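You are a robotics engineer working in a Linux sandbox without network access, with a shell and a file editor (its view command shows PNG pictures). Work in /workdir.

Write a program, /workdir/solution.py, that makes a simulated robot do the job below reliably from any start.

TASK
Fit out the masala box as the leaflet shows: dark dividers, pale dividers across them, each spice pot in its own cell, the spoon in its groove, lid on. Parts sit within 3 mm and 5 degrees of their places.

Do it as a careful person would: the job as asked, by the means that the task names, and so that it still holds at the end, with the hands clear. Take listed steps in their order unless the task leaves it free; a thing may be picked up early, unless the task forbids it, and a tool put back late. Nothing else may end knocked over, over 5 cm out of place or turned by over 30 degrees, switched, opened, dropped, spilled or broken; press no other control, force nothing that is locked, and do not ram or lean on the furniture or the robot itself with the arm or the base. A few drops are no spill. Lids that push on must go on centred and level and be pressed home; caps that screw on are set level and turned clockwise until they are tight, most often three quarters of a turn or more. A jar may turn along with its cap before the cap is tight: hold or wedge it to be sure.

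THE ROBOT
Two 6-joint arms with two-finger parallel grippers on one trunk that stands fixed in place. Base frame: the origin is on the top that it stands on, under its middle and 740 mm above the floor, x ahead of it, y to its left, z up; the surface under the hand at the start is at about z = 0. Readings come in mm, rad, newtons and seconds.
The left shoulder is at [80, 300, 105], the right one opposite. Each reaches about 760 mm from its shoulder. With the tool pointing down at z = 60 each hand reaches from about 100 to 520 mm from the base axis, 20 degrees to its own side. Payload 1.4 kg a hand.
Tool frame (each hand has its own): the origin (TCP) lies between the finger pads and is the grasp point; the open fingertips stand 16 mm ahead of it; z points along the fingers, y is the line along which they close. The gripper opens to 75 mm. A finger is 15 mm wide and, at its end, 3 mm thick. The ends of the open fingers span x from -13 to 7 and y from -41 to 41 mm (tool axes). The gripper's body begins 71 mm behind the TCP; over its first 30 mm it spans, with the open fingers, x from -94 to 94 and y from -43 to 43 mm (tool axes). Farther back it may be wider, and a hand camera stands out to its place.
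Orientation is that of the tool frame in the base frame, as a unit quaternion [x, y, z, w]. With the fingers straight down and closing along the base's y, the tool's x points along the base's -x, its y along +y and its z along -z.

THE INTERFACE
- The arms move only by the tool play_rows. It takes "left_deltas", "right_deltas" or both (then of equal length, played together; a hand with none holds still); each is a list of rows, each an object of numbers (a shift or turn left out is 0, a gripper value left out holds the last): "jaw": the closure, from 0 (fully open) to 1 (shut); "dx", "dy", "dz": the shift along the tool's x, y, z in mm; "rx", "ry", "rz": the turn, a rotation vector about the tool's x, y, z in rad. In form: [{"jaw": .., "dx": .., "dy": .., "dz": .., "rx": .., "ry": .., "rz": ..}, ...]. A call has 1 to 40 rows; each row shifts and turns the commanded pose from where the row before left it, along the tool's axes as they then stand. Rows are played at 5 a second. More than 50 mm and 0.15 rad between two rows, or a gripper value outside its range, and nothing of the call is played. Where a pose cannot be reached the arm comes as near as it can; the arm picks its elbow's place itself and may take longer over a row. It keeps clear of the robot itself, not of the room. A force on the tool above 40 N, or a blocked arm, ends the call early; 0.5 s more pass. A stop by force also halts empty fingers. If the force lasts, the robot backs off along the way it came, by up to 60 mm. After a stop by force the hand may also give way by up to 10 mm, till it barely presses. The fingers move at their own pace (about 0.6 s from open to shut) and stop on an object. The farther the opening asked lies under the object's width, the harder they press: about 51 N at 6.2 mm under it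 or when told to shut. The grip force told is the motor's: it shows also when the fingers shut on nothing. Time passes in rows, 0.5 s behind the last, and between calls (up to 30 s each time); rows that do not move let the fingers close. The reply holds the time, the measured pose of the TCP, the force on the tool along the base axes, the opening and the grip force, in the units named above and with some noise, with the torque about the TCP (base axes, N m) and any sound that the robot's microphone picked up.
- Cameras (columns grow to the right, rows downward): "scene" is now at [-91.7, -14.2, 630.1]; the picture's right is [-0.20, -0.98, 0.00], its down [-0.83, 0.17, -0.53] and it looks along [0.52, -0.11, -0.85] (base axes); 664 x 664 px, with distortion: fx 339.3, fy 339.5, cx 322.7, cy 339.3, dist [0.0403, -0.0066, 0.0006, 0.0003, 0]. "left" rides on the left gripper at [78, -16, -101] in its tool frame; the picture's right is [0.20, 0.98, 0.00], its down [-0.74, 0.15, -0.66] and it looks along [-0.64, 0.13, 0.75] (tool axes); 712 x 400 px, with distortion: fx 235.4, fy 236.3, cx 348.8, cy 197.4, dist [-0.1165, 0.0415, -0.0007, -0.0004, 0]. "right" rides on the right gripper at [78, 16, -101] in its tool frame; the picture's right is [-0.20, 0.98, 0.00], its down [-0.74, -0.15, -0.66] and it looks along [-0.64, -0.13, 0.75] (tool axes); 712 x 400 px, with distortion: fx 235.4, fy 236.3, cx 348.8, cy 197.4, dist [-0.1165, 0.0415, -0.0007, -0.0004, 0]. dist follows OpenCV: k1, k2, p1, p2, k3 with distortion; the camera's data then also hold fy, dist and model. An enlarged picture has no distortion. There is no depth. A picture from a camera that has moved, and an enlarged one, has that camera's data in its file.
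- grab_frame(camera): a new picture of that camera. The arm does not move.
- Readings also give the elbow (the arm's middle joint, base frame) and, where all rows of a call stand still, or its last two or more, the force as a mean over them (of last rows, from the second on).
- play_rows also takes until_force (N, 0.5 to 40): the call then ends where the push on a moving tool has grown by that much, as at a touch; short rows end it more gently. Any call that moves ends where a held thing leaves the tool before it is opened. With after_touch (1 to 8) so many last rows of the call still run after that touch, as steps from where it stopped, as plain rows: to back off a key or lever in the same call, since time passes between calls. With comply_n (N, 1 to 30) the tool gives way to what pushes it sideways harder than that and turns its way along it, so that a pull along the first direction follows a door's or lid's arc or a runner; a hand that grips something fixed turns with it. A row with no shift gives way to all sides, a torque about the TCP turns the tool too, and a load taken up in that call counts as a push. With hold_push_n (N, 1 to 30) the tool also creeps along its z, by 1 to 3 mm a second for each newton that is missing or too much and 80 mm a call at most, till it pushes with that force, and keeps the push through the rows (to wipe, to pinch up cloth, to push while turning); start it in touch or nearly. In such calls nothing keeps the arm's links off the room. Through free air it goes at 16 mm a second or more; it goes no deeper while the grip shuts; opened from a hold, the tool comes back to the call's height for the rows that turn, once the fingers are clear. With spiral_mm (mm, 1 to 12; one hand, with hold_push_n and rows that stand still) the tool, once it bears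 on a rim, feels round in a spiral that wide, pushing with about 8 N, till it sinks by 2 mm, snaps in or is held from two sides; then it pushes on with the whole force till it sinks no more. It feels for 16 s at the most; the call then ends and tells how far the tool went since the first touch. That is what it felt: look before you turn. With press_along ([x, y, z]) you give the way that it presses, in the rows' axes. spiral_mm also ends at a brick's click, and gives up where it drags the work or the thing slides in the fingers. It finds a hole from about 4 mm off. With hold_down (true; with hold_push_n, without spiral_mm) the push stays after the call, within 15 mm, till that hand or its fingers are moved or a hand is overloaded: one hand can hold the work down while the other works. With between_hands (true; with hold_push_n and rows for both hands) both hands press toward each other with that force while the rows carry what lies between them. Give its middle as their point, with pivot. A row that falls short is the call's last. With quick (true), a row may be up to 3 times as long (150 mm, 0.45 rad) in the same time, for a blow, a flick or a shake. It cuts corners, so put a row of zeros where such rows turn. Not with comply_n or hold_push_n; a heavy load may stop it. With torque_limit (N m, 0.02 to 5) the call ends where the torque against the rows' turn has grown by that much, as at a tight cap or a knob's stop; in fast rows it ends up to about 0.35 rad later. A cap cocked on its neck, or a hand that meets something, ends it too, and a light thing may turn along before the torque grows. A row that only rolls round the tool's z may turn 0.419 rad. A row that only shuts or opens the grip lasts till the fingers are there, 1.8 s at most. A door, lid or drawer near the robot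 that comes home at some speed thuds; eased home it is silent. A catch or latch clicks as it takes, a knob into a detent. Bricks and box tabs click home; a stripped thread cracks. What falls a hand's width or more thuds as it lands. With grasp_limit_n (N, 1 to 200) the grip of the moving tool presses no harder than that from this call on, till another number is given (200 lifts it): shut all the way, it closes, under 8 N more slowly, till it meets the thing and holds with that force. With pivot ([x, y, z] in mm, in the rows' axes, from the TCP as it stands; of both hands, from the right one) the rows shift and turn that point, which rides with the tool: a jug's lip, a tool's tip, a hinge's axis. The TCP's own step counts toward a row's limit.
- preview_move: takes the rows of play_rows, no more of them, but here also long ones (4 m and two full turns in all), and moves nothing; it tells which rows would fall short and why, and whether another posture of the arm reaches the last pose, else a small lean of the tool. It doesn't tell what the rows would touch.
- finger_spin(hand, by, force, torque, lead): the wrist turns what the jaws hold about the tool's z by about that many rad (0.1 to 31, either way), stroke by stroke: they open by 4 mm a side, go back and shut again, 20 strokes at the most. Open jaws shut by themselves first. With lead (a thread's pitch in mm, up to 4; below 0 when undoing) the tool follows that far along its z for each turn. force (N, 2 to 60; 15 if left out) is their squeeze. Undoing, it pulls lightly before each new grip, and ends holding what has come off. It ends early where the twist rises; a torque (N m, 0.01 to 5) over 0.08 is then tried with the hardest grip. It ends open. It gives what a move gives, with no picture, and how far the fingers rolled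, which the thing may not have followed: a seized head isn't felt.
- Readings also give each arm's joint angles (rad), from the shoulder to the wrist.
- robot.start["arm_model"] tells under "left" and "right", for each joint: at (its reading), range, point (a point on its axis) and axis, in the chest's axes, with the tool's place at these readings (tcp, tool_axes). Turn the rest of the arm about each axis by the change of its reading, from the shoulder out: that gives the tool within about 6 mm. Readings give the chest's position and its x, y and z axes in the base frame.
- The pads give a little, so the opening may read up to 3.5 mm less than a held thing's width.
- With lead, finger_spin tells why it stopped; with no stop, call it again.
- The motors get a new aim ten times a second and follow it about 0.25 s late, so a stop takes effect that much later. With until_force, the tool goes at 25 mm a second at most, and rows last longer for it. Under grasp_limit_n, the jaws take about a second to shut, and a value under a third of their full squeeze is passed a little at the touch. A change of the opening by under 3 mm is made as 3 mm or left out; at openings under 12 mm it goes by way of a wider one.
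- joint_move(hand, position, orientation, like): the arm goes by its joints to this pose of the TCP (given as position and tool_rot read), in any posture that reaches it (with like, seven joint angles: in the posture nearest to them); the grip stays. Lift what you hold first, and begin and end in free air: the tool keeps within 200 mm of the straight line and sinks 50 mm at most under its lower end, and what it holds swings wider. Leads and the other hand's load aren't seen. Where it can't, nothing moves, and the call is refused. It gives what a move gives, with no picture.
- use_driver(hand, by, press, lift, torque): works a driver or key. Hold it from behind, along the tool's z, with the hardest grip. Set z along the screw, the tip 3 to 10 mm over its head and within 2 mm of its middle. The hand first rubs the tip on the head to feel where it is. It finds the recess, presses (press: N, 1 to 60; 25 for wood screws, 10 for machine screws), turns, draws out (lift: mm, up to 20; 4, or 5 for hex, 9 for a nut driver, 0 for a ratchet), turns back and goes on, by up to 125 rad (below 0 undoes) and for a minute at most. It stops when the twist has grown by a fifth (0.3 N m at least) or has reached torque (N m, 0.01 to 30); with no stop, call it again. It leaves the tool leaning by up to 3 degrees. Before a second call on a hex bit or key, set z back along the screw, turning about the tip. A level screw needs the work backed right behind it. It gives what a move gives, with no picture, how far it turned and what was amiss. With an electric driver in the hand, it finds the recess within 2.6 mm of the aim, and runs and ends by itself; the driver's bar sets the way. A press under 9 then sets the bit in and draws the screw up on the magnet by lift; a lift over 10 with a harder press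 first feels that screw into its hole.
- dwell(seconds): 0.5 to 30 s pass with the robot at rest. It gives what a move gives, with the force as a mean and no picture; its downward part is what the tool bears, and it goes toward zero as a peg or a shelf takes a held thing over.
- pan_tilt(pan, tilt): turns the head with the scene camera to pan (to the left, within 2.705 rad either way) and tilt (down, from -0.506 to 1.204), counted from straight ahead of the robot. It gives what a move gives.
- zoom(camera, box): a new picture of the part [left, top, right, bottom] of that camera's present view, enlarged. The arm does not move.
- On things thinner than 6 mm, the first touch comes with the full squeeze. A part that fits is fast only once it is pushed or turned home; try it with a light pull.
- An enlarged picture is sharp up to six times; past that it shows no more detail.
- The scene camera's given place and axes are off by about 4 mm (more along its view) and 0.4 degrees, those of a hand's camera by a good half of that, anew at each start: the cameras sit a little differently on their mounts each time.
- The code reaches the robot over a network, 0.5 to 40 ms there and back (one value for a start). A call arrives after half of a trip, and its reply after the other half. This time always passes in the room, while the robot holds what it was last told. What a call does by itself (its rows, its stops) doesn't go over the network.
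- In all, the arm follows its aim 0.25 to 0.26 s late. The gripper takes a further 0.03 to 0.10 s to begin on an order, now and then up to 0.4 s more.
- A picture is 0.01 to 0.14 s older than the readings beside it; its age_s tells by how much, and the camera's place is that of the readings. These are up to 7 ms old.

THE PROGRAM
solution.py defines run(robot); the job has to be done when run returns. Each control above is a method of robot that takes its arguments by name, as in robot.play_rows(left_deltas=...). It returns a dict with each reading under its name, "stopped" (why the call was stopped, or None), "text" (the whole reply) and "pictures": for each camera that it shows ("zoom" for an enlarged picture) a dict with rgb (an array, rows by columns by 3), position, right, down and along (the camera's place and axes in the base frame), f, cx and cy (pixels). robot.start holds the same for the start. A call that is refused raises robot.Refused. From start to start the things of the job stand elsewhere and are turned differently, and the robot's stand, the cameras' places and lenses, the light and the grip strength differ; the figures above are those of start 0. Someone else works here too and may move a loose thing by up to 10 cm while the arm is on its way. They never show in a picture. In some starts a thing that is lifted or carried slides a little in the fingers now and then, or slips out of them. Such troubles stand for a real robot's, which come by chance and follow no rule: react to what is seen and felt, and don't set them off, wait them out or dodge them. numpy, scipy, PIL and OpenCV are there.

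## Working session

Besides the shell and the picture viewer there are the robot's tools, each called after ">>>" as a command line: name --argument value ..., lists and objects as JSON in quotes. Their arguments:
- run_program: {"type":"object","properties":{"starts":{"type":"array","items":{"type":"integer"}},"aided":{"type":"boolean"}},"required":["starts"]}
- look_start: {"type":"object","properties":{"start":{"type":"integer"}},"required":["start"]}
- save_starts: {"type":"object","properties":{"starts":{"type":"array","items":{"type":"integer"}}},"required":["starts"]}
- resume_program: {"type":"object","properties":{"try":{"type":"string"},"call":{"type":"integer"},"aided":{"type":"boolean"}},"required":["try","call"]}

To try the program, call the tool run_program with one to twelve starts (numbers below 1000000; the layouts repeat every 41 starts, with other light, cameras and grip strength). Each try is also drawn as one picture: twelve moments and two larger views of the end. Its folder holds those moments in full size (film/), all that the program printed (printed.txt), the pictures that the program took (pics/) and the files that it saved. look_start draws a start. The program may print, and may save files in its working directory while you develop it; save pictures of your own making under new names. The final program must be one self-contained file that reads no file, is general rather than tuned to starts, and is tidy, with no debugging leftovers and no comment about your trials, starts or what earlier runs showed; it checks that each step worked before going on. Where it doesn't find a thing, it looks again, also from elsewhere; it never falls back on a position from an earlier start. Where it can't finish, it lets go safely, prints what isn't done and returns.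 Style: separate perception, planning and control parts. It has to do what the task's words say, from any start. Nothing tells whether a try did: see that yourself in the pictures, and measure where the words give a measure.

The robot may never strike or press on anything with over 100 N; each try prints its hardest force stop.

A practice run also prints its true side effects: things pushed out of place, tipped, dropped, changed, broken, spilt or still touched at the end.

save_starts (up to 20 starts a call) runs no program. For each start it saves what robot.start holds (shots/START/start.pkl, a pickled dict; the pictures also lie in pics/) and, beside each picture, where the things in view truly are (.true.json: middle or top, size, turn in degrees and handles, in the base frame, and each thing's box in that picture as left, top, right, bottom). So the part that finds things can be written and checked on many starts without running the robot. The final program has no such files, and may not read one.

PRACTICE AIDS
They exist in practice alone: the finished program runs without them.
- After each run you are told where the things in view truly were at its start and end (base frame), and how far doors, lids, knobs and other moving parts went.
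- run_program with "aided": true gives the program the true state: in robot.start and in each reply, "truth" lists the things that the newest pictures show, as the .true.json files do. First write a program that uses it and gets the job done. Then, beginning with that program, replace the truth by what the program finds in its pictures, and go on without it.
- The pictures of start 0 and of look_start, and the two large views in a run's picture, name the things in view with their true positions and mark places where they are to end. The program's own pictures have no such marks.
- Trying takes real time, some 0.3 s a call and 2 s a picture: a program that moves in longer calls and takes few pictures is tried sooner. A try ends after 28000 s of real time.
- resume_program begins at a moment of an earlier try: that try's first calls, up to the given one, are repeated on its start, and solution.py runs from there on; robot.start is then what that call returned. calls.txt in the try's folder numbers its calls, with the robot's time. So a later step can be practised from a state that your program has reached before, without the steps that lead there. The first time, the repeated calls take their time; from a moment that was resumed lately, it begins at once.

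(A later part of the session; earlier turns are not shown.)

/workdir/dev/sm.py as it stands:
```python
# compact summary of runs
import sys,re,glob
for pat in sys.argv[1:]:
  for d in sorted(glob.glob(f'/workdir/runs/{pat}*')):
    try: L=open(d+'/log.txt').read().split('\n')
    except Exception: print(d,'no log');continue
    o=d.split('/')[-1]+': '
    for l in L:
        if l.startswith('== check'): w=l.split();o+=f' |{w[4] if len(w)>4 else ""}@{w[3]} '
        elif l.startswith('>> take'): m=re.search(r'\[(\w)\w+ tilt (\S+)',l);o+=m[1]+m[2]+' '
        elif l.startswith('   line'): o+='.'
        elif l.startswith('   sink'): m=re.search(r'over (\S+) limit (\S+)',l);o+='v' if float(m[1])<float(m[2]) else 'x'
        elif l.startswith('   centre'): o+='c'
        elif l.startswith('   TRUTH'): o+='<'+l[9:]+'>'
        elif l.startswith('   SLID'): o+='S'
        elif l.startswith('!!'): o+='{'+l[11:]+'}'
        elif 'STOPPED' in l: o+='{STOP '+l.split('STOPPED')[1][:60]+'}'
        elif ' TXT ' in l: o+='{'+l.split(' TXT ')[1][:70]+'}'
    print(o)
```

>>> run_program --starts '[1,2,3,4,5,6,7,8]' --aided true

```text
start 1: the program ran to its end; ended at 202 s after 170 calls; force stops 0; side effects: masala high1 is still touched; picture: runs/015_start1/film.png
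truly, at the start (base frame, mm): wooden masala box middle [327.0, -53.0, 17.0], turned -89.0 degrees; dark divider middle [414.0, 191.0, 19.0], turned -13.0 degrees; pale divider middle [401.0, 136.0, 19.0], turned -13.0 degrees; dark divider middle [407.0, 164.0, 19.0], turned -13.0 degrees; pale divider middle [395.0, 109.0, 19.0], turned -13.0 degrees; yellow turmeric pot middle [100.0, -148.0, 21.0], turned -101.0 degrees; red chilli pot middle [469.0, 402.0, 21.0], turned -67.0 degrees; green cardamom pot middle [221.0, -394.0, 21.0], turned -97.0 degrees; black mustard pot middle [142.0, 70.0, 21.0], turned -172.0 degrees; white salt pot middle [306.0, 318.0, 21.0], turned 24.0 degrees; brown cumin pot middle [218.0, -488.0, 21.0], turned 103.0 degrees; orange mace pot middle [229.0, 464.0, 21.0], turned -94.0 degrees; pink rose petal pot middle [199.0, 154.0, 21.0], turned 26.0 degrees; beige sesame pot middle [548.0, 279.0, 21.0], turned 4.0 degrees; little wooden spice spoon middle [166.0, -69.0, 16.0], turned -83.0 degrees; glazed masala box lid middle [390.0, -327.0, 28.0], turned 4.0 degrees
truly, at the end (base frame, mm): wooden masala box middle [217.0, -531.0, 111.0], turned 176.0 degrees; dark divider middle [215.0, -576.0, 116.0], turned 176.0 degrees; pale divider middle [189.0, -544.0, 128.0], turned -94.0 degrees; dark divider middle [218.0, -518.0, 112.0], turned 176.0 degrees; pale divider middle [396.0, 113.0, 19.0], turned -13.0 degrees; yellow turmeric pot middle [100.0, -148.0, 21.0], turned -101.0 degrees; red chilli pot middle [469.0, 402.0, 21.0], turned -67.0 degrees; green cardamom pot middle [221.0, -394.0, 21.0], turned -97.0 degrees; black mustard pot middle [142.0, 70.0, 21.0], turned -172.0 degrees; white salt pot middle [306.0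, 318.0, 21.0], turned 24.0 degrees; brown cumin pot middle [218.0, -488.0, 21.0], turned 103.0 degrees; orange mace pot middle [229.0, 464.0, 21.0], turned -94.0 degrees; pink rose petal pot middle [199.0, 154.0, 21.0], turned 26.0 degrees; beige sesame pot middle [548.0, 279.0, 21.0], turned 4.0 degrees; little wooden spice spoon middle [166.0, -69.0, 16.0], turned -83.0 degrees; glazed masala box lid middle [390.0, -327.0, 28.0], turned 4.0 degrees
Traceback (most recent call last):
  File "solution.py", line 1892, in run
    try: globals().get('experiment', _run)(r)
         ~~~~~~~~~~~~~~~~~~~~~~~~~~~~~~~~~^^^
  File "solution.py", line 1791, in run
    job.bring(thing, target)
    ~~~~~~~~~^^^^^^^^^^^^^^^
  File "solution.py", line 1861, in g
    return f(s, *a, **k)
  File "solution.py", line 1761, in bring
    self.find([box, thing])
    ~~~~~~~~~^^^^^^^^^^^^^^
  File "solution.py", line 1600, in find
    raise Trouble("nowhere to be seen: " + ", ".join(thing.name for thing in things if not thing.known))
<run_path>.Trouble: nowhere to be seen: box

calls 170 real 382s

start 2: the program ran to its end; ended at 182 s after 175 calls; force stops 0; side effects: masala high1 is still touched; picture: runs/015_start2/film.png
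truly, at the start (base frame, mm): wooden masala box middle [387.0, 135.0, 17.0], turned -85.0 degrees; dark divider middle [348.0, 388.0, 19.0], turned 19.0 degrees; pale divider middle [366.0, 335.0, 19.0], turned 19.0 degrees; dark divider middle [357.0, 361.0, 19.0], turned 19.0 degrees; pale divider middle [375.0, 308.0, 19.0], turned 19.0 degrees; yellow turmeric pot middle [170.0, 293.0, 21.0], turned -31.0 degrees; red chilli pot middle [151.0, 491.0, 21.0], turned -130.0 degrees; green cardamom pot middle [183.0, -150.0, 21.0], turned -56.0 degrees; white salt pot middle [280.0, 585.0, 21.0], turned 166.0 degrees; brown cumin pot middle [213.0, 16.0, 21.0], turned 64.0 degrees; orange mace pot middle [97.0, 101.0, 21.0], turned 75.0 degrees; pink rose petal pot middle [583.0, 502.0, 21.0], turned -134.0 degrees; beige sesame pot middle [303.0, 484.0, 21.0], turned -87.0 degrees; little wooden spice spoon middle [199.0, 189.0, 16.0], turned -127.0 degrees; glazed masala box lid middle [473.0, -235.0, 28.0], turned -81.0 degrees; divider rest middle [361.0, 348.0, 8.0], turned -71.0 degrees
truly, at the end (base frame, mm): wooden masala box middle [208.0, 597.0, 111.0], turned 2.0 degrees; dark divider middle [206.0, 642.0, 116.0], turned 2.0 degrees; pale divider middle [236.0, 614.0, 125.0], turned 92.0 degrees; dark divider middle [208.0, 584.0, 113.0], turned 2.0 degrees; pale divider middle [373.0, 312.0, 19.0], turned 18.0 degrees; yellow turmeric pot middle [170.0, 293.0, 21.0], turned -31.0 degrees; green cardamom pot middle [183.0, -150.0, 21.0], turned -56.0 degrees; black mustard pot middle [161.0, 385.0, 21.0], turned 61.0 degrees; white salt pot middle [280.0, 585.0, 21.0], turned 166.0 degrees; brown cumin pot middle [213.0, 16.0, 21.0], turned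 64.0 degrees; orange mace pot middle [97.0, 101.0, 21.0], turned 75.0 degrees; pink rose petal pot middle [583.0, 502.0, 21.0], turned -134.0 degrees; beige sesame pot middle [303.0, 484.0, 21.0], turned -87.0 degrees; little wooden spice spoon middle [199.0, 189.0, 16.0], turned -127.0 degrees; glazed masala box lid middle [473.0, -235.0, 28.0], turned -81.0 degrees; divider rest middle [360.0, 351.0, 8.0], turned -71.0 degrees
Traceback (most recent call last):
  File "solution.py", line 1892, in run
    try: globals().get('experiment', _run)(r)
         ~~~~~~~~~~~~~~~~~~~~~~~~~~~~~~~~~^^^
  File "solution.py", line 1791, in run
    job.bring(thing, target)
    ~~~~~~~~~^^^^^^^^^^^^^^^
  File "solution.py", line 1861, in g
    return f(s, *a, **k)
  File "solution.py", line 1761, in bring
    self.find([box, thing])
    ~~~~~~~~~^^^^^^^^^^^^^^
  File "solution.py", line 1600, in find
    raise Trouble("nowhere to be seen: " + ", ".join(thing.name for thing in things if not thing.known))
<run_path>.Trouble: nowhere to be seen: box

calls 175 real 379s

start 3: the program ran to its end; ended at 190 s after 173 calls; force stops 0; side effects: masala low1 is still touched; picture: runs/015_start3/film.png
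truly, at the start (base frame, mm): wooden masala box middle [413.0, -97.0, 17.0], turned -98.0 degrees; dark divider middle [425.0, 131.0, 19.0], turned -2.0 degrees; pale divider middle [423.0, 75.0, 19.0], turned -2.0 degrees; dark divider middle [424.0, 103.0, 19.0], turned -2.0 degrees; pale divider middle [422.0, 47.0, 19.0], turned -2.0 degrees; yellow turmeric pot middle [470.0, -281.0, 21.0], turned -48.0 degrees; red chilli pot middle [281.0, 312.0, 21.0], turned 152.0 degrees; green cardamom pot middle [168.0, -536.0, 21.0], turned 52.0 degrees; black mustard pot middle [139.0, 197.0, 21.0], turned 134.0 degrees; white salt pot middle [489.0, 309.0, 21.0], turned 30.0 degrees; brown cumin pot middle [214.0, -350.0, 21.0], turned 68.0 degrees; orange mace pot middle [200.0, 11.0, 21.0], turned -56.0 degrees; pink rose petal pot middle [257.0, 178.0, 21.0], turned -66.0 degrees; beige sesame pot middle [412.0, 220.0, 21.0], turned 169.0 degrees; little wooden spice spoon middle [182.0, -141.0, 16.0], turned -101.0 degrees; glazed masala box lid middle [413.0, -486.0, 28.0], turned -105.0 degrees
truly, at the end (base frame, mm): wooden masala box middle [409.0, -185.0, 17.0], turned -99.0 degrees; dark divider middle [398.0, -211.0, 80.0], turned -101.0 degrees; pale divider middle [423.0, 79.0, 19.0], turned -2.0 degrees; dark divider middle [424.0, 107.0, 19.0], turned -2.0 degrees; pale divider middle [422.0, 51.0, 19.0], turned -2.0 degrees; yellow turmeric pot middle [462.0, -349.0, 21.0], turned -44.0 degrees; red chilli pot middle [281.0, 312.0, 21.0], turned 152.0 degrees; green cardamom pot middle [168.0, -536.0, 21.0], turned 52.0 degrees; black mustard pot middle [139.0, 197.0, 21.0], turned 134.0 degrees; white salt pot middle [489.0, 309.0, 21.0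], turned 30.0 degrees; brown cumin pot middle [214.0, -350.0, 21.0], turned 68.0 degrees; orange mace pot middle [200.0, 11.0, 21.0], turned -56.0 degrees; pink rose petal pot middle [257.0, 178.0, 21.0], turned -66.0 degrees; beige sesame pot middle [412.0, 220.0, 21.0], turned 169.0 degrees; little wooden spice spoon middle [182.0, -141.0, 16.0], turned -101.0 degrees; glazed masala box lid middle [413.0, -486.0, 28.0], turned -105.0 degrees
turn f(s, *a, **k)
  File "solution.py", line 1766, in bring
    self.set_down(thing, transfer)
    ~~~~~~~~~~~~~^^^^^^^^^^^^^^^^^
  File "solution.py", line 1861, in g
    return f(s, *a, **k)
  File "solution.py", line 1728, in set_down
    self.insert(thing, transfer)
    ~~~~~~~~~~~^^^^^^^^^^^^^^^^^
  File "solution.py", line 1861, in g
    return f(s, *a, **k)
  File "solution.py", line 1709, in insert
    goal = self.line_up(thing, transfer, aside @ shift(z=how.entry + 6), how.play)
  File "solution.py", line 1663, in line_up
    goal = self.measure(thing, transfer)
  File "solution.py", line 1658, in measure
    return self.sight(arm, transfer.base, view, slack) @ transfer.target
           ~~~~~~~~~~^^^^^^^^^^^^^^^^^^^^^^^^^^^^^^^^^
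  File "solution.py", line 1617, in sight
    raise Trouble(f"the {stand.name} is not where it was")
<run_path>.Trouble: the box is not where it was

calls 173 real 408s

start 4: the program ran to its end; ended at 494 s after 402 calls; force stops 0; side effects: none; picture: runs/015_start4/film.png
truly, at the start (base frame, mm): wooden masala box middle [401.0, -223.0, 17.0], turned -160.0 degrees; dark divider middle [399.0, 71.0, 19.0], turned 14.0 degrees; pale divider middle [413.0, 16.0, 19.0], turned 14.0 degrees; dark divider middle [406.0, 44.0, 19.0], turned 14.0 degrees; pale divider middle [420.0, -11.0, 19.0], turned 14.0 degrees; yellow turmeric pot middle [166.0, -436.0, 21.0], turned 91.0 degrees; red chilli pot middle [218.0, 158.0, 21.0], turned 100.0 degrees; green cardamom pot middle [258.0, -458.0, 21.0], turned 169.0 degrees; black mustard pot middle [149.0, -70.0, 21.0], turned 97.0 degrees; white salt pot middle [443.0, 307.0, 21.0], turned -35.0 degrees; brown cumin pot middle [183.0, -320.0, 21.0], turned 93.0 degrees; orange mace pot middle [160.0, 70.0, 21.0], turned 147.0 degrees; pink rose petal pot middle [307.0, 207.0, 21.0], turned -136.0 degrees; beige sesame pot middle [496.0, 151.0, 21.0], turned -10.0 degrees; little wooden spice spoon middle [213.0, -146.0, 16.0], turned -98.0 degrees; glazed masala box lid middle [491.0, -528.0, 28.0], turned -101.0 degrees
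truly, at the end (base frame, mm): wooden masala box middle [400.0, -222.0, 17.0], turned -161.0 degrees; dark divider middle [415.0, -264.0, 19.0], turned 20.0 degrees; pale divider middle [378.0, -246.0, 19.0], turned -71.0 degrees; dark divider middle [396.0, -210.0, 19.0], turned 19.0 degrees; pale divider middle [433.0, -227.0, 19.0], turned -71.0 degrees; yellow turmeric pot middle [478.0, -272.0, 27.0], turned 171.0 degrees; red chilli pot middle [424.0, -290.0, 27.0], turned 29.0 degrees; green cardamom pot middle [370.0, -310.0, 27.0], turned -141.0 degrees; black mustard pot middle [461.0, -217.0, 27.0], turned 146.0 degrees; white salt pot middle [405.0, -237.0, 27.0], turned -91.0 degrees; brown cumin pot middle [351.0, -257.0, 27.0], turned -144.0 degrees; orange mace pot middle [440.0, -164.0, 27.0], turned 166.0 degrees; pink rose petal pot middle [385.0, -181.0, 27.0], turned 139.0 degrees; beige sesame pot middle [329.0, -200.0, 27.0], turned 10.0 degrees; little wooden spice spoon middle [372.0, -136.0, 24.0], turned -161.0 degrees; glazed masala box lid middle [401.0, -222.0, 52.0], turned 19.0 degrees
calls 402 real 720s

start 5: the program ran to its end; ended at 561 s after 459 calls; force stops 0; side effects: none; picture: runs/015_start5/film.png
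truly, at the start (base frame, mm): wooden masala box middle [374.0, -259.0, 17.0], turned -85.0 degrees; dark divider middle [400.0, 76.0, 19.0], turned 3.0 degrees; pale divider middle [402.0, 21.0, 19.0], turned 3.0 degrees; dark divider middle [401.0, 49.0, 19.0], turned 3.0 degrees; pale divider middle [404.0, -7.0, 19.0], turned 3.0 degrees; yellow turmeric pot middle [174.0, -274.0, 21.0], turned -5.0 degrees; red chilli pot middle [171.0, 83.0, 21.0], turned -108.0 degrees; green cardamom pot middle [114.0, -137.0, 21.0], turned -173.0 degrees; black mustard pot middle [444.0, -82.0, 21.0], turned -158.0 degrees; white salt pot middle [278.0, 311.0, 21.0], turned -78.0 degrees; brown cumin pot middle [189.0, -364.0, 21.0], turned 92.0 degrees; orange mace pot middle [173.0, -21.0, 21.0], turned -180.0 degrees; pink rose petal pot middle [341.0, 161.0, 21.0], turned 85.0 degrees; beige sesame pot middle [429.0, 147.0, 21.0], turned 140.0 degrees; little wooden spice spoon middle [199.0, -121.0, 16.0], turned -112.0 degrees; glazed masala box lid middle [400.0, -511.0, 28.0], turned 79.0 degrees
truly, at the end (base frame, mm): wooden masala box middle [366.0, -261.0, 17.0], turned -84.0 degrees; dark divider middle [411.0, -257.0, 19.0], turned 96.0 degrees; pale divider middle [385.0, -288.0, 19.0], turned 6.0 degrees; dark divider middle [354.0, -262.0, 19.0], turned 96.0 degrees; pale divider middle [380.0, -230.0, 19.0], turned 6.0 degrees; yellow turmeric pot middle [433.0, -196.0, 27.0], turned 75.0 degrees; red chilli pot middle [439.0, -252.0, 27.0], turned 92.0 degrees; green cardamom pot middle [446.0, -312.0, 27.0], turned 72.0 degrees; black mustard pot middle [376.0, -203.0, 27.0], turned 102.0 degrees; white salt pot middle [383.0, -259.0, 27.0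], turned -163.0 degrees; brown cumin pot middle [388.0, -316.0, 27.0], turned 113.0 degrees; orange mace pot middle [319.0, -206.0, 27.0], turned 125.0 degrees; pink rose petal pot middle [325.0, -264.0, 27.0], turned 75.0 degrees; beige sesame pot middle [330.0, -321.0, 27.0], turned 130.0 degrees; little wooden spice spoon middle [277.0, -269.0, 24.0], turned -84.0 degrees; glazed masala box lid middle [366.0, -261.0, 52.0], turned 96.0 degrees
calls 459 real 845s

start 6: the program ran to its end; ended at 145 s after 134 calls; force stops 0; side effects: masala high1 is still touched; picture: runs/015_start6/film.png
truly, at the start (base frame, mm): wooden masala box middle [409.0, 160.0, 17.0], turned -89.0 degrees; dark divider middle [403.0, 397.0, 19.0], turned 18.0 degrees; pale divider middle [420.0, 343.0, 19.0], turned 18.0 degrees; dark divider middle [411.0, 370.0, 19.0], turned 18.0 degrees; pale divider middle [428.0, 317.0, 19.0], turned 18.0 degrees; yellow turmeric pot middle [134.0, -95.0, 21.0], turned 165.0 degrees; red chilli pot middle [161.0, 231.0, 21.0], turned -172.0 degrees; green cardamom pot middle [141.0, 73.0, 21.0], turned 179.0 degrees; black mustard pot middle [494.0, 631.0, 21.0], turned 99.0 degrees; white salt pot middle [172.0, 570.0, 21.0], turned 166.0 degrees; brown cumin pot middle [258.0, -5.0, 21.0], turned -158.0 degrees; orange mace pot middle [87.0, 458.0, 21.0], turned -16.0 degrees; pink rose petal pot middle [273.0, 392.0, 21.0], turned -106.0 degrees; little wooden spice spoon middle [235.0, 211.0, 16.0], turned -73.0 degrees; glazed masala box lid middle [420.0, -100.0, 28.0], turned 0.0 degrees; divider rest middle [415.0, 357.0, 8.0], turned -72.0 degrees
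truly, at the end (base frame, mm): wooden masala box middle [202.0, 595.0, 110.0], turned -4.0 degrees; dark divider middle [205.0, 639.0, 114.0], turned -4.0 degrees; pale divider middle [232.0, 608.0, 123.0], turned 86.0 degrees; dark divider middle [201.0, 581.0, 111.0], turned -4.0 degrees; pale divider middle [428.0, 318.0, 19.0], turned 18.0 degrees; yellow turmeric pot middle [134.0, -95.0, 21.0], turned 165.0 degrees; red chilli pot middle [161.0, 231.0, 21.0], turned -172.0 degrees; green cardamom pot middle [141.0, 73.0, 21.0], turned 179.0 degrees; black mustard pot middle [494.0, 631.0, 21.0], turned 99.0 degrees; brown cumin pot middle [258.0, -5.0, 21.0], turned -158.0 degrees; orange mace pot middle [87.0, 458.0, 21.0], turned -16.0 degrees; pink rose petal pot middle [273.0, 392.0, 21.0], turned -106.0 degrees; beige sesame pot middle [583.0, 457.0, 21.0], turned -15.0 degrees; little wooden spice spoon middle [235.0, 211.0, 16.0], turned -73.0 degrees; glazed masala box lid middle [420.0, -100.0, 28.0], turned 0.0 degrees; divider rest middle [415.0, 358.0, 8.0], turned -72.0 degrees
Traceback (most recent call last):
  File "solution.py", line 1892, in run
    try: globals().get('experiment', _run)(r)
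         ~~~~~~~~~~~~~~~~~~~~~~~~~~~~~~~~~^^^
  File "solution.py", line 1791, in run
    job.bring(thing, target)
    ~~~~~~~~~^^^^^^^^^^^^^^^
  File "solution.py", line 1861, in g
    return f(s, *a, **k)
  File "solution.py", line 1761, in bring
    self.find([box, thing])
    ~~~~~~~~~^^^^^^^^^^^^^^
  File "solution.py", line 1600, in find
    raise Trouble("nowhere to be seen: " + ", ".join(thing.name for thing in things if not thing.known))
<run_path>.Trouble: nowhere to be seen: box

calls 134 real 307s

start 7: the program ran to its end; ended at 506 s after 426 calls; force stops 0; side effects: masala high2 is still touched; picture: runs/015_start7/film.png
truly, at the start (base frame, mm): wooden masala box middle [391.0, -54.0, 17.0], turned -93.0 degrees; dark divider middle [406.0, 182.0, 19.0], turned 12.0 degrees; pale divider middle [417.0, 127.0, 19.0], turned 12.0 degrees; dark divider middle [412.0, 154.0, 19.0], turned 12.0 degrees; pale divider middle [423.0, 100.0, 19.0], turned 12.0 degrees; yellow turmeric pot middle [139.0, -96.0, 21.0], turned 138.0 degrees; red chilli pot middle [513.0, 258.0, 21.0], turned 74.0 degrees; green cardamom pot middle [151.0, -205.0, 21.0], turned 161.0 degrees; black mustard pot middle [237.0, 117.0, 21.0], turned -115.0 degrees; white salt pot middle [337.0, 408.0, 21.0], turned 107.0 degrees; brown cumin pot middle [196.0, -301.0, 21.0], turned 67.0 degrees; orange mace pot middle [129.0, 35.0, 21.0], turned 81.0 degrees; pink rose petal pot middle [329.0, 260.0, 21.0], turned -14.0 degrees; beige sesame pot middle [422.0, 283.0, 21.0], turned 136.0 degrees; little wooden spice spoon middle [231.0, -85.0, 16.0], turned -102.0 degrees; glazed masala box lid middle [420.0, -308.0, 28.0], turned -6.0 degrees
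truly, at the end (base frame, mm): wooden masala box middle [386.0, -70.0, 17.0], turned -95.0 degrees; dark divider middle [431.0, -74.0, 19.0], turned -94.0 degrees; pale divider middle [400.0, -100.0, 19.0], turned -4.0 degrees; dark divider middle [373.0, -69.0, 19.0], turned -94.0 degrees; pale divider middle [406.0, -45.0, 66.0], turned -4.0 degrees; yellow turmeric pot middle [139.0, -96.0, 21.0], turned 138.0 degrees; red chilli pot middle [513.0, 258.0, 21.0], turned 74.0 degrees; green cardamom pot middle [151.0, -205.0, 21.0], turned 161.0 degrees; black mustard pot middle [237.0, 117.0, 21.0], turned -115.0 degrees; white salt pot middle [337.0, 408.0, 21.0], turned 107.0 degrees; brown cumin pot middle [196.0, -301.0, 21.0], turned 67.0 degrees; orange mace pot middle [129.0, 35.0, 21.0], turned 81.0 degrees; pink rose petal pot middle [329.0, 260.0, 21.0], turned -14.0 degrees; beige sesame pot middle [422.0, 283.0, 21.0], turned 136.0 degrees; little wooden spice spoon middle [231.0, -85.0, 16.0], turned -102.0 degrees; glazed masala box lid middle [420.0, -308.0, 28.0], turned -6.0 degrees
Traceback (most recent call last):
  File "solution.py", line 1892, in run
    try: globals().get('experiment', _run)(r)
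         ~~~~~~~~~~~~~~~~~~~~~~~~~~~~~~~~~^^^
  File "solution.py", line 1791, in run
    job.bring(thing, target)
    ~~~~~~~~~^^^^^^^^^^^^^^^
  File "solution.py", line 1861, in g
    return f(s, *a, **k)
  File "solution.py", line 1766, in bring
    self.set_down(thing, transfer)
    ~~~~~~~~~~~~~^^^^^^^^^^^^^^^^^
  File "solution.py", line 1861, in g
    return f(s, *a, **k)
  File "solution.py", line 1728, in set_down
    self.insert(thing, transfer)
    ~~~~~~~~~~~^^^^^^^^^^^^^^^^^
  File "solution.py", line 1861, in g
    return f(s, *a, **k)
  File "solution.py", line 1719, in insert
    raise Trouble(f"the {thing.name} does not go in")
<run_path>.Trouble: the pale divider does not go in

calls 426 real 904s

start 8: the program ran to its end; ended at 389 s after 322 calls; force stops 0; side effects: masala high2 is still touched; picture: runs/015_start8/film.png
truly, at the start (base frame, mm): wooden masala box middle [428.0, -52.0, 17.0], turned -93.0 degrees; dark divider middle [429.0, 161.0, 19.0], turned -2.0 degrees; pale divider middle [427.0, 105.0, 19.0], turned -2.0 degrees; dark divider middle [428.0, 133.0, 19.0], turned -2.0 degrees; pale divider middle [426.0, 77.0, 19.0], turned -2.0 degrees; yellow turmeric pot middle [250.0, -260.0, 21.0], turned 113.0 degrees; red chilli pot middle [526.0, 243.0, 21.0], turned 79.0 degrees; green cardamom pot middle [231.0, -383.0, 21.0], turned -96.0 degrees; black mustard pot middle [269.0, 420.0, 21.0], turned -159.0 degrees; white salt pot middle [408.0, 385.0, 21.0], turned 4.0 degrees; brown cumin pot middle [149.0, -192.0, 21.0], turned -122.0 degrees; orange mace pot middle [417.0, 217.0, 21.0], turned -2.0 degrees; pink rose petal pot middle [125.0, 99.0, 21.0], turned -112.0 degrees; beige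 sesame pot middle [269.0, 126.0, 21.0], turned 12.0 degrees; little wooden spice spoon middle [247.0, -96.0, 16.0], turned -124.0 degrees; glazed masala box lid middle [405.0, -294.0, 28.0], turned -4.0 degrees
truly, at the end (base frame, mm): wooden masala box middle [410.0, -60.0, 78.0], turned -93.0 degrees; dark divider middle [454.0, -62.0, 84.0], turned -93.0 degrees; pale divider middle [424.0, -90.0, 80.0], turned -3.0 degrees; dark divider middle [396.0, -60.0, 79.0], turned -93.0 degrees; pale divider middle [426.0, -33.0, 92.0], turned -3.0 degrees; yellow turmeric pot middle [250.0, -260.0, 21.0], turned 113.0 degrees; red chilli pot middle [526.0, 243.0, 21.0], turned 79.0 degrees; green cardamom pot middle [231.0, -383.0, 21.0], turned -96.0 degrees; black mustard pot middle [269.0, 420.0, 21.0], turned -159.0 degrees; white salt pot middle [408.0, 385.0, 21.0], turned 4.0 degrees; brown cumin pot middle [149.0, -192.0, 21.0], turned -122.0 degrees; orange mace pot middle [417.0, 217.0, 21.0], turned -2.0 degrees; pink rose petal pot middle [125.0, 99.0, 21.0], turned -112.0 degrees; beige sesame pot middle [269.0, 126.0, 21.0], turned 12.0 degrees; little wooden spice spoon middle [247.0, -96.0, 16.0], turned -124.0 degrees; glazed masala box lid middle [405.0, -294.0, 28.0], turned -4.0 degrees
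turn f(s, *a, **k)
  File "solution.py", line 1766, in bring
    self.set_down(thing, transfer)
    ~~~~~~~~~~~~~^^^^^^^^^^^^^^^^^
  File "solution.py", line 1861, in g
    return f(s, *a, **k)
  File "solution.py", line 1728, in set_down
    self.insert(thing, transfer)
    ~~~~~~~~~~~^^^^^^^^^^^^^^^^^
  File "solution.py", line 1861, in g
    return f(s, *a, **k)
  File "solution.py", line 1709, in insert
    goal = self.line_up(thing, transfer, aside @ shift(z=how.entry + 6), how.play)
  File "solution.py", line 1663, in line_up
    goal = self.measure(thing, transfer)
  File "solution.py", line 1658, in measure
    return self.sight(arm, transfer.base, view, slack) @ transfer.target
           ~~~~~~~~~~^^^^^^^^^^^^^^^^^^^^^^^^^^^^^^^^^
  File "solution.py", line 1617, in sight
    raise Trouble(f"the {stand.name} is not where it was")
<run_path>.Trouble: the box is not where it was

calls 322 real 629s
```

```bash
cd /workdir && python3 dev/sm.py 015 | cut -c1-700; sed -n '/checkpoint.*pale/,$p' runs/015_start6/log.txt | grep -v -E 'grab_frame|RACK' | cut -c1-190 | head -75
```

```text
015_start1:  |dark@31 l16 ....xvvS |dark@62 l8 ....xxvvSr0 ...xvSv |pale@122 l16 ..vvSr0 <wooden masala box [327.0, -51.0, 17.0] -> [328.0, -53.0, 49.0] yaw -89.0->-89.0 tilt 1>S{the box is not where it was}<wooden masala box [329.0, -57.0, 48.0] -> [331.0, -55.0, 83.0] yaw -89.0->-89.0 tilt 5><wooden masala box [331.0, -55.0, 83.0] -> [217.0, -530.0, 112.0] yaw -89.0->176.0 tilt 7>{nowhere to be seen: box}
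015_start2:  |dark@29 l0 S..xxx...vv |dark@67 l0 ....xSxx..vv |pale@101 l0 ...vxvl8 <wooden masala box [386.0, 136.0, 17.0] -> [389.0, 134.0, 52.0] yaw -85.0->-85.0 tilt 2><wooden masala box [389.0, 134.0, 52.0] -> [392.0, 133.0, 17.0] yaw -85.0->-86.0 tilt 0>....vvSl8 <wooden masala box [392.0, 133.0, 17.0] -> [395.0, 130.0, 53.0] yaw -86.0->-86.0 tilt 2>{the box is not where it was}<wooden masala box [395.0, 130.0, 48.0] -> [396.0, 130.0, 82.0] yaw -86.0->-86.0 tilt 3><wooden masala box [396.0, 130.0, 82.0] -> [208.0, 597.0, 121.0] yaw -86.0->2.0 tilt 4>{nowhere to be seen: box}
015_start3:  |dark@35 l23 ....xvvSr0 S....xxSx.S...xxx....xxx....xxx....xxxS....x{the box is not where it was}<wooden masala box [412.0, -93.0, 17.0] -> [405.0, -215.0, 17.0] yaw -98.0->-100.0 tilt 0><yellow turmeric pot [470.0, -281.0, 21.0] -> [462.0, -349.0, 21.0] yaw -48.0->-44.0 tilt 0><wooden masala box [405.0, -215.0, 17.0] -> [409.0, -185.0, 17.0] yaw -100.0->-99.0 tilt 0>{the box is not where it was}
015_start4:  |dark@31 r16 ..vv |dark@58 r16 ..vv |pale@80 r8 ..vv |pale@100 r8 ....vv |yellow@123 r8 ....vvc |red@145 r16 ...vvc |green@167 r0 ..vvc |black@186 r0 ..vvccc |white@210 l8 r8 ..vvc |brown@251 r0 ..vvccc |orange@277 r0 ...vvc |pink@298 r30 ...vvccc |beige@325 l42 ...vSvccc |spoon@355 r0 ..vvc |lid@376 r16 .....vv
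015_start5:  |dark@32 r23 ....xvvSr0 ....xvv |dark@93 r16 ....xxx..vvSr0 ...S.xvv |pale@153 r8 ..xvv |pale@176 r8 ....vv |yellow@199 r0 ..vvc |red@219 r0 .....vvc |green@243 r0 ..vvccc |black@267 r0 ..vvc |white@286 l0 r8 ..vvc |brown@324 r8 ..vvc |orange@342 r0 ......vvccc |pink@372 r23 ...vvccc |beige@400 r36 ..vvc |spoon@420 r0 ..vvc |lid@439 r0 ..vv
015_start6:  |dark@30 l0 ...vv |dark@58 l0 ...S.xxvv |pale@88 l0 ..vvl8 <wooden masala box [408.0, 161.0, 17.0] -> [411.0, 159.0, 50.0] yaw -89.0->-89.0 tilt 1>{the box is not where it was}<wooden masala box [409.0, 157.0, 45.0] -> [412.0, 156.0, 73.0] yaw -89.0->-89.0 tilt 6><wooden masala box [412.0, 156.0, 73.0] -> [203.0, 595.0, 110.0] yaw -89.0->-4.0 tilt 5>{nowhere to be seen: box}
015_start7:  |dark@28 l23 ....xxvv |dark@62 l8 ...xvvr0 ....xSxSxx...xxx.xvxSxx..S..vxxSx...vv |pale@171 l23 ....xxvvr8 <wooden masala box [390.0, -57.0, 17.0] -> [387.0, -60.0, 47.0] yaw -93.0->-94.0 tilt 1><wooden masala box [387.0, -60.0, 47.0] -> [389.0, -66.0, 17.0] yaw -94.0->-94.0 tilt 0>....xvv |pale@225 l16 ..vvSr8 ...vxxx....xvxxx...xvxxx....xxx..S.S.xxx....Sxxx{the pale divider does not go in}{right hand out of reach, approached as far as the arm can: row 3 (row }..xxx..xxx....xxx...xxx.xxx....Sxxvxxx{the pale divider does not go in}{right hand out of reach, approached as far as the arm can: row 2 (row }
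015_start8:  |dark@29 l30 ...vvSr16 ...vv |dark@84 l16 ....xxvvSr0 ....xvv |pale@138 l30 ....xxx...xxvxvSr8 <wooden masala box [424.0, -56.0, 17.0] -> [417.0, -61.0, 46.0] yaw -93.0->-93.0 tilt 1><wooden masala box [417.0, -61.0, 46.0] -> [418.0, -63.0, 17.0] yaw -93.0->-93.0 tilt 0>S....xvv |pale@210 l16 ...vvSr8 S...vxxx.vvl16 ...vvr8 ...vvr8 <wooden masala box [409.0, -65.0, 17.0] -> [412.0, -63.0, 49.0] yaw -93.0->-93.0 tilt 1>{the box is not where it was}<wooden masala box [407.0, -62.0, 42.0] -> [410.0, -60.0, 78.0] yaw -93.0->-93.0 tilt 6>
== checkpoint call 88 pale divider
>> bring pale divider 
>> calibrate left
>> take pale divider [left tilt 0 cost 0.2]
#89 t=99.9 play_rows l n=22 jaw=[0.71]  p=[406.8 339.1  79.1] F=[-3.4  0.5 -0.4] op=22.2 g=0.0
#91 t=101.2 play_rows l n=3 jaw=[]  p=[406.4 341.7  59.6] F=[-9.6 -2.  -3. ] op=22.2 g=0.0
#93 t=102.7 play_rows l n=4 jaw=[]  p=[407.1 342.4  32.4] F=[-0.6  0.   0.8] op=22.2 g=0.0
#94 t=103.6 play_rows l n=1 jaw=[1.0]  p=[406.8 342.   32.1] F=[-2.3 -0.9  0.4] op=3.0 g=60.4
#96 t=105.4 play_rows l n=6 jaw=[]  p=[406.5 342.7  73.2] F=[ 0.3  0.1 -1.5] op=3.0 g=60.0
>> set_down pale divider [left tilt 0 cost 0.2]
#97 t=108.3 play_rows l n=12 jaw=[]  p=[413.8 130.7  83.4] F=[-1.1  0.1  0.8] op=3.0 g=60.3
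>> insert pale divider [left tilt 0 cost 0.2]
   fit90 PALE sc=0.89 n=152 moved=[-0.2 -0.2  1.  -0.5 -0.3 -0.1] at=[426.  132.8  57.1   1.4   0.7] err(rel box)=[-0.7 -3.4  0.1] tilt 0
   fit91 PALE sc=0.82 n=153 moved=[-1.8  3.2 -0.5  6.6  0.5 -0. ] at=[424.4 136.2  55.6   1.5   6.6] err(rel box)=[-2.1 -1.6 -1.5] tilt 0
   fit92 BOX+2 sc=0.77 n=1059 moved=[ 2.4 -0.9 -0.1  0.2  0.1 -0.2] at=[407.8 159.8  -0.1 -88.9   0.2]
   line [ 1.9  1.7 51.2 -0.6 -0.3  0.3] beside 2.2
#99 t=109.5 play_rows l n=2 jaw=[]  p=[411.6 128.7  65. ] F=[-0.7 -0.1 -0.3] op=3.0 g=59.6
   fit93 PALE sc=0.82 n=151 moved=[ 0.  -0.   0.4  0.   0.1 -0. ] at=[423.6 131.   38.9   1.    0.5] err(rel box)=[-0.2  0.1  0.9] tilt 1
   fit94 PALE sc=0.82 n=151 moved=[-0.  -0.1  0.6  0.1  0.1  0. ] at=[423.5 131.   39.2   1.    0.5] err(rel box)=[-0.2  0.   1.2] tilt 1
   fit95 BOX+2 sc=0.76 n=940 moved=[-0.1 -0.3  0.1  0.1  0.1  0.1] at=[407.6 160.1   0.1 -88.8   0.1]
   line [-0.5 -0.3 32.8 -0.2  0.6 -0.1] beside 0.6
#101 t=111.2 play_rows l n=5 jaw=[]  p=[412.2 128.6  51.1] F=[ 2.1 -0.2  0.1] op=3.0 g=59.5
   fit96 PALE sc=0.87 n=147 moved=[ 0.2 -0.   0.2  0.  -0.3 -0. ] at=[424.6 131.   25.3   1.    0.3] err(rel box)=[ 0.9 -0.1  1.3] tilt 1
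   fit97 PALE sc=0.87 n=147 moved=[ 0.2 -0.1  0.9  0.1 -0.4 -0. ] at=[424.6 131.   26.    1.    0.4] err(rel box)=[ 0.9 -0.1  2. ] tilt 1
   fit98 BOX+2 sc=0.73 n=909 moved=[0.  0.2 0.3 0.2 0.1 0. ] at=[407.8 160.1   0.3 -88.8   0.2]
   sink to 21: over 19.2 limit 26 off [ 0.2 -0.3 19.   0.  -0.1 -0.2] F [ 2.1 -0.2  0.1]
#103 t=113.7 play_rows l n=9 jaw=[]  p=[412.5 128.   32.7] F=[ 2.6 -0.2  2.9] op=3.0 g=60.2
   fit99 PALE sc=0.93 n=112 moved=[-0.   0.   0.3  0.3  0.1  0. ] at=[425.  130.5   7.3   1.    0.7] err(rel box)=[-0.9 -0.7  0.3] tilt 0
   fit100 PALE sc=0.93 n=98 moved=[-1.  -0.1  1.9  0.4 -0.1  0. ] at=[424.  130.3   8.8   1.    0.9] err(rel box)=[-2.  -0.9  1.8] tilt 0
   fit101 BOX+2 sc=0.68 n=823 moved=[ 0.5 -0.3 -0.1  0.2  0.2 -0. ] at=[407.5 159.5  -0.1 -88.8   0.3]
   fit102 BOX+2 sc=0.67 n=825 moved=[ 0.6 -0.3 -0.1  0.2  0.2 -0. ] at=[407.5 159.5  -0.1 -88.8   0.3]
   sink to -3: over 2.1 limit 4.0 off [ 0.9 -0.4  1.4  0.1 -0.4 -0.2] F [ 2.6 -0.2  2.9]
#105 t=114.8 play_rows l n=1 jaw=[0.8]  p=[412.6 128.3  32.5] F=[-0.6  0.2  1.4] op=15.2 g=0.1
#106 t=116.5 play_rows l n=6 jaw=[]  p=[411.7 129.2  72.3] F=[ 0.  -1.  -0.5] op=15.2 g=0.1
>> inspect left 
   fit103 BOX+3 sc=0.72 n=1193 moved=[-1.4  0.1  0.8  0.1  0.2 -0. ] at=[407.6 160.9   0.8 -88.8   0.2]
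   fit104 PALE sc=0.91 n=202 moved=[ 0.7  2.2  0.   5.1  0.  -0. ] at=[424.8 134.4   6.7   1.1   5.2]
   fit105 PALE sc=0.94 n=192 moved=[-0.4  1.7  5.4  5.4 -0.1 -0. ] at=[423.7 133.9  12.1   1.1   5.5]
   inspect pale divider [ 0.7  2.2  0.   5.1  0.  -0. ]
>> calibrate left
>> take pale divider [left tilt 8 cost 1.4]
#108 t=117.9 play_rows l n=3 jaw=[0.71]  p=[412.6 129.1  77.5] F=[ 0.1  0.3 -0.5] op=22.2 g=0.0
   fit106 BOX+3 sc=0.77 n=1175 moved=[ 0.2  0.9  0.2  0.2  0.1 -0. ] at=[408.5 160.7   0.2 -88.8   0.2]
#110 t=119.0 play_rows l n=2 jaw=[]  p=[412.8 129.6  61.2] F=[ 2.5 -0.4  0.3] op=22.2 g=0.0
   fit107 BOX+3 sc=0.75 n=1132 moved=[ 0.6 -0.5  0.3  0.2  0.1 -0.1] at=[408.  160.2   0.3 -88.9   0.2]
#112 t=120.4 play_rows l n=4 jaw=[]  p=[413.7 128.8  36.8] F=[1.3 0.  0.9] op=22.2 g=0.1
#113 t=121.3 play_rows l n=2 jaw=[]  p=[413.1 128.9  35.3] F=[0.3 1.1 0.9] op=22.2 g=0.0
#114 t=122.3 play_rows l n=1 jaw=[1.0]  p=[412.7 128.5  35. ] F=[ 2.1 -1.   1.6] op=3.3 g=59.8
   fit108 BOX+3 sc=0.63 n=935 moved=[-1.  -0.   0.1  0.2  0.2 -0. ] at=[408.  161.2   0.1 -88.9   0.3]
   fit109 BOX+3 sc=0.63 n=935 moved=[-1.  -0.   0.1  0.2  0.2 -0. ] at=[408.  161.2   0.1 -88.9   0.3]
   TRUTH wooden masala box [408.0, 161.0, 17.0] -> [411.0, 159.0, 50.0] yaw -89.0->-89.0 tilt 1
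#116 t=124.3 play_rows l n=6 jaw=[]  p=[415.1 127.2  69.3] F=[-2.4  1.3 -5.3] op=3.0 g=60.3
>> set_down pale divider [left tilt 8 cost 1.4]
#117 t=125.3 play_rows l n=2 jaw=[]  p=[413.5 126.7  67.2] F=[10.4 -4.8 -4.4] op=3.0 g=59.5
>> insert pale divider [left tilt 8 cost 1.4]
   fit110 PALE sc=0.67 n=144 moved=[-0.3 -0.4  0.9 -0.7  0.1 -0.1] at=[425.  129.2  38.5   1.1   1.5] err(rel box)=[ 0.4 -3.9 29.5] tilt 2
   fit111 PALE sc=0.68 n=140 moved=[-0.8 -0.4  1.4 -0.6  0.7 -0. ] at=[424.6 129.2  39.1   1.2   2. ] err(rel box)=[ 0.1 -4.  30.1] tilt 2
   fit112 BOX+2 sc=0.30 n=999 moved=[ 4.5  1.7  1.1  0.1 -0.   1.6] at=[409.7 156.7   1.1 -87.3   0.1]
   fit113 BOX+2 sc=0.34 n=1057 moved=[22.2  1.7  0.   0.1 -0.   0.5] at=[410.1 139.    0.  -88.4   0.1]
!! TROUBLE the box is not where it was
>> back_off 
   TRUTH wooden masala box [409.0, 157.0, 45.0] -> [412.0, 156.0, 73.0] yaw -89.0->-89.0 tilt 6
#119 t=126.8 play_rows l n=3 jaw=[]  p=[414.6 127.  101.9] F=[-4.6  1.2 -8.2] op=3.0 g=59.9
>> park 
   TRUTH wooden masala box [412.0, 156.0, 73.0] -> [203.0, 595.0, 110.0] yaw -89.0->-4.0 tilt 5
#120 t=131.8 play_rows l n=22 jaw=[]  p=[229.5 597.3 140.4] F=[-0.9 -2.4 -6.4] op=3.0 g=60.3
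#122 t=0.0 zoom ['scene', [111, 415, 359, 663]]
   fit114 BOX+2 sc=0.10 n=1500 moved=[-0.1 14.2 -0.6  0.1 -0.  -0.1] at=[-185.8  107.1   -0.6  -90.1    0.1]
   fit115 BOX+2 sc=0.12 n=1500 moved=[30.2  9.1 -0.6 -0.  -0.1 -0.1] at=[-169.8  116.1   -0.6   -0.1    0.1]
   fit116 BOX+2 sc=0.09 n=1500 moved=[ -4.2 -14.1  -0.2  -0.    0.   -0. ] at=[-185.9  102.8   -0.2   90.     0. ]
   fit117 BOX+2 sc=0.12 n=1500 moved=[-30.2 -14.4  -0.6   0.    0.   -0.1] at=[-169.8  121.4   -0.6  179.9    0. ]
#123 t=0.0 zoom ['scene', [303, 425, 540, 663]]
   fit118 BOX+2 sc=0.17 n=1275 moved=[-6.6 10.   0.4  0.2 -0.   0. ] at=[-190.  -159.4    0.4  -90.     0.2]
   fit119 BOX+2 sc=0.07 n=1134 moved=[-2.  -7.1 -0.1  0.  -0.   0.4] at=[-202.  -173.1   -0.1    0.4    0. ]
   fit120 BOX+2 sc=0.16 n=1196 moved=[  6.1 -14.1  -0.4   0.   -0.1  -0. ] at=[-185.9 -159.9   -0.4   90.     0.1]
```

```bash
cd /workdir && awk '/== checkpoint call 35/{f=1} f' runs/015_start3/log.txt | grep -E 'take|inspect|SLID|line|sink|DARK' | awk '!(/DARK/ && (++k%2==0) && 0)' | cut -c1-175 | sed -n '22,75p'
```

```text
   sink to -3: over -0.7 limit 4.0 off [ 0.2 -0.4 -0.9 -0.1 -0.1 -0.1] F [ 1.8 -3.2  1.1]
>> inspect left 
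   fit66 DARK sc=0.77 n=189 moved=[-0.3 -0.7  0.  -1.  -0.1 -0.2] at=[399.1 -91.1   5.5 -98.1   1. ]
   fit67 DARK sc=0.85 n=190 moved=[ 1.1  2.9 -0.8  6.6 -0.7 -0.2] at=[402.4 -92.9   4.7 -98.1   6.7]
   SLID [ 1.3  3.6 -0.8  7.6 -0.6 -0. ]
   inspect dark divider [ 1.1  2.9 -0.8  6.6 -0.7 -0.2]
>> take dark divider [right tilt 0 cost 0.7]
   fit74 DARK sc=0.64 n=158 moved=[ 0.2  0.5  1.8  0.2 -0.6 -0.1] at=[400.5 -90.9  56.3 -98.1   0.8] err(rel box)=[-1.7 -2.   0.3] tilt 1
   fit75 DARK sc=0.71 n=142 moved=[ 3.1 -0.1  9.8  0.8  1.9 -0. ] at=[399.5 -93.7  64.3 -98.    2.2] err(rel box)=[-3.  -5.4  8.3] tilt 1
   SLID [ 3.  -0.6  7.9  0.6  2.5  0.1]
   line [ 1.4  1.1 58.7  1.3  1.8  0.1] beside 1.5
   fit77 DARK sc=0.68 n=137 moved=[-0.9  0.1 -0.6  0.1  0.5  0. ] at=[399.6 -91.4  42.5 -97.9   1.1] err(rel box)=[-0.8 -2.   7.5] tilt 1
   fit78 DARK sc=0.69 n=176 moved=[ 2.9  0.6 -6.5 -0.2 -1.8 -0.2] at=[399.6 -95.2  36.6 -98.1   1.3] err(rel box)=[-0.7 -5.2  1.6] tilt 1
   line [ 0.5  1.1 36.9  0.   1.   0.1] beside 1.2
   fit80 DARK sc=0.72 n=140 moved=[ 0.1  0.1 -0.1 -0.  -0.  -0. ] at=[398.8 -91.1  43.  -97.7   0.6] err(rel box)=[-1.5 -3.6  8. ] tilt 1
   fit81 DARK sc=0.69 n=169 moved=[ 3.8  0.4 -4.9 -0.3 -2.4 -0.2] at=[398.7 -94.8  38.2 -97.9   1.8] err(rel box)=[-1.5 -6.7  3.2] tilt 1
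   line [ 0.5  1.2 37.3 -0.   0.6  0. ] beside 1.2
   fit83 DARK sc=0.71 n=140 moved=[ 0.1 -0.   0.1  0.  -0.1  0. ] at=[398.7 -90.7  44.1 -97.7   0.3] err(rel box)=[-1.1 -3.5  8.1] tilt 2
   fit84 DARK sc=0.69 n=165 moved=[ 3.7  0.1 -2.6 -0.1 -2.2 -0.1] at=[398.4 -94.4  41.4 -97.9   2.2] err(rel box)=[-1.3 -6.7  5.4] tilt 2
   line [ 0.4  1.  38.3  0.4 -0.1 -0. ] beside 1.0
   fit86 DARK sc=0.62 n=150 moved=[ 2.7 -0.1 -0.7  0.3 -1.4 -0.5] at=[397.5 -93.7  34.4 -98.4   1.7] err(rel box)=[-1.1 -5.4  6.4] tilt 4
   fit87 DARK sc=0.61 n=159 moved=[-0.6  0.2 -4.1 -0.5 10.5  0.4] at=[398.2 -90.6  30.9 -97.5  10.3] err(rel box)=[-0.6 -5.   2.7] tilt 4
   sink to 21: over 31.4 limit 26 off [ 4.2  0.2 28.7  0.5 -1.7 -0.7] F [-0.6 -0.6  5.2]
   fit89 DARK sc=0.65 n=149 moved=[ 0.1 -0.   1.   1.  -0.3 -0.5] at=[397.  -93.4  29.3 -98.7   2.9] err(rel box)=[-1.8 -6.6  7.2] tilt 8
   fit90 DARK sc=0.70 n=145 moved=[ 0.1 -0.2  5.3  1.7 -0.4 -0.5] at=[396.8 -93.2  33.6 -98.8   3.2] err(rel box)=[-2.2 -6.3 11.5] tilt 8
   sink to 21: over 27.8 limit 26 off [ 4.5 -0.1 23.4  1.1 -2.9 -1.2] F [-0.5 -2.3  3.8]
   fit92 DARK sc=0.54 n=135 moved=[ 2.5  0.1  0.5  0.2  0.1 -0.2] at=[398.1 -90.3  28.  -97.5   3.2] err(rel box)=[-1.7 -6.1  7.9] tilt 10
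   fit93 DARK sc=0.71 n=119 moved=[ 2.9 -0.  11.1  1.9 -1.5 -0.6] at=[397.7 -90.2  38.6 -98.    5.6] err(rel box)=[-2.5 -5.5 18.5] tilt 10
   SLID [ 0.4 -0.1 10.6  1.7 -1.7 -0.4]
   sink to 21: over 39.2 limit 26 off [ 3.8 -0.2 32.5  3.6 -4.3 -0.5] F [ 1.2 -0.8  3.8]
   fit96 DARK sc=0.71 n=126 moved=[ 0.4 -0.1  0.5  0.5 -1.6  0.1] at=[394.8 -95.6  46.2 -99.1   7.2] err(rel box)=[ -2.9 -10.9  19.1] tilt 9
   fit97 DARK sc=0.73 n=117 moved=[ 0.8 -0.1  0.3  0.6 -3.8  0.2] at=[394.7 -96.1  46.  -99.1   9.3] err(rel box)=[ -2.9 -10.8  18.9] tilt 9
   line [ 6.6 -2.5 40.2  3.5 -6.4 -1.2] beside 7.2
   fit99 DARK sc=0.76 n=102 moved=[ 0.5 -0.   0.7 -0.   0.5  0. ] at=[397.4 -92.7  45.7 -98.5   0.7] err(rel box)=[-1.5 -9.7 18.7] tilt 15
   fit100 DARK sc=0.81 n=103 moved=[ 0.2  0.   3.9  0.1  1.3 -0. ] at=[397.5 -92.4  48.9 -98.6   0.3] err(rel box)=[-1.4 -9.6 21.9] tilt 15
   SLID [-0.3  0.1  3.2  0.1  0.8 -0.1]
   line [ 4.5 -1.1 43.  -0.   0.1 -0.9] beside 4.5
   fit102 DARK sc=0.80 n=102 moved=[ 0.  -0.   0.2  0.  -0.   0. ] at=[396.7 -91.2  48.6 -98.2   0.3] err(rel box)=[-3.2 -9.4 21.6] tilt 15
   fit103 DARK sc=0.81 n=102 moved=[ 0.  -0.   0.7  0.1  0.   0. ] at=[396.7 -91.2  49.2 -98.2   0.3] err(rel box)=[-3.2 -9.4 22.2] tilt 15
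   line [ 4.4 -1.1 43.1  0.   0.1 -0.9] beside 4.5
   fit105 DARK sc=0.81 n=102 moved=[ 0.5  0.1  0.2 -0.  -0.2 -0.1] at=[396.2 -90.3  47.7 -97.9   0.3] err(rel box)=[-2.  -9.6 21.7] tilt 14
   fit106 DARK sc=0.78 n=85 moved=[-0.1  0.1  1.2 -0.   0.3 -0.1] at=[396.2 -89.8  48.8 -97.9   0.3] err(rel box)=[-1.9 -9.2 22.8] tilt 14
   line [ 4.3 -1.5 42.2  0.  -0.5 -0.6] beside 4.3
   fit108 DARK sc=0.79 n=85 moved=[-0.1 -0.1  0.5  0.  -0.4  0.2] at=[396.  -88.4  43.1 -97.3   0.8] err(rel box)=[ -1.9 -10.5  22.1] tilt 11
   fit109 DARK sc=0.74 n=122 moved=[-1.6 -0.   3.1  0.1  0.9  0.1] at=[396.2 -87.   45.7 -97.4   0.6] err(rel box)=[-1.8 -9.3 24.7] tilt 11
   sink to 21: over 39.6 limit 26 off [ 2.2 -2.  38.2 -0.1 -0.9 -0. ] F [ 2.5  0.8 12.7]
   fit111 DARK sc=0.79 n=122 moved=[-1.3 -0.1  0.6  0.1  0.2  0.2] at=[396.4 -86.3  43.5 -96.7   0.8] err(rel box)=[-1.6 -9.1 22.5] tilt 11
   fit112 DARK sc=0.78 n=122 moved=[-1.3 -0.1  2.2  0.2  1.3  0.3] at=[396.4 -86.2  45.1 -96.6   0.3] err(rel box)=[-1.7 -9.3 24.1] tilt 11
   sink to 21: over 40.2 limit 26 off [ 0.7 -1.4 38.8  0.2 -0.9  0.4] F [-3.  -1.9  9.5]
   fit114 DARK sc=0.80 n=120 moved=[ 0.   0.1  0.6 -0.1 -1.4 -0.2] at=[397.6 -86.4  44.4 -97.1   2.1] err(rel box)=[ 0.  -9.7 23.3] tilt 11
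   fit115 DARK sc=0.77 n=118 moved=[ 0.4  0.1 -0.8  0.1 -4.9 -0.1] at=[397.5 -86.8  42.9 -97.1   5.7] err(rel box)=[-0.  -9.3 21.8] tilt 11
   sink to 21: over 42.9 limit 26 off [ 0.6 -0.9 39.4 -0.1 -2.3  0.2] F [-5.4 -3.2 10. ]
   fit117 DARK sc=0.75 n=120 moved=[ 0.1  0.1  0.4 -0.1 -0.4 -0.2] at=[397.8 -87.   45.8 -97.3   2.6] err(rel box)=[ -0.4 -10.1  24.8] tilt 11
   fit118 DARK sc=0.75 n=120 moved=[ 0.2  0.1  1.  -0.1 -0.5 -0.2] at=[397.8 -87.   46.5 -97.3   2.6] err(rel box)=[ -0.4 -10.1  25.5] tilt 11
```

```bash
cd /workdir/dev && python3 rp.py 015_start3 2 1 66 67 74 75 77 78
```

```text
(no output)
```

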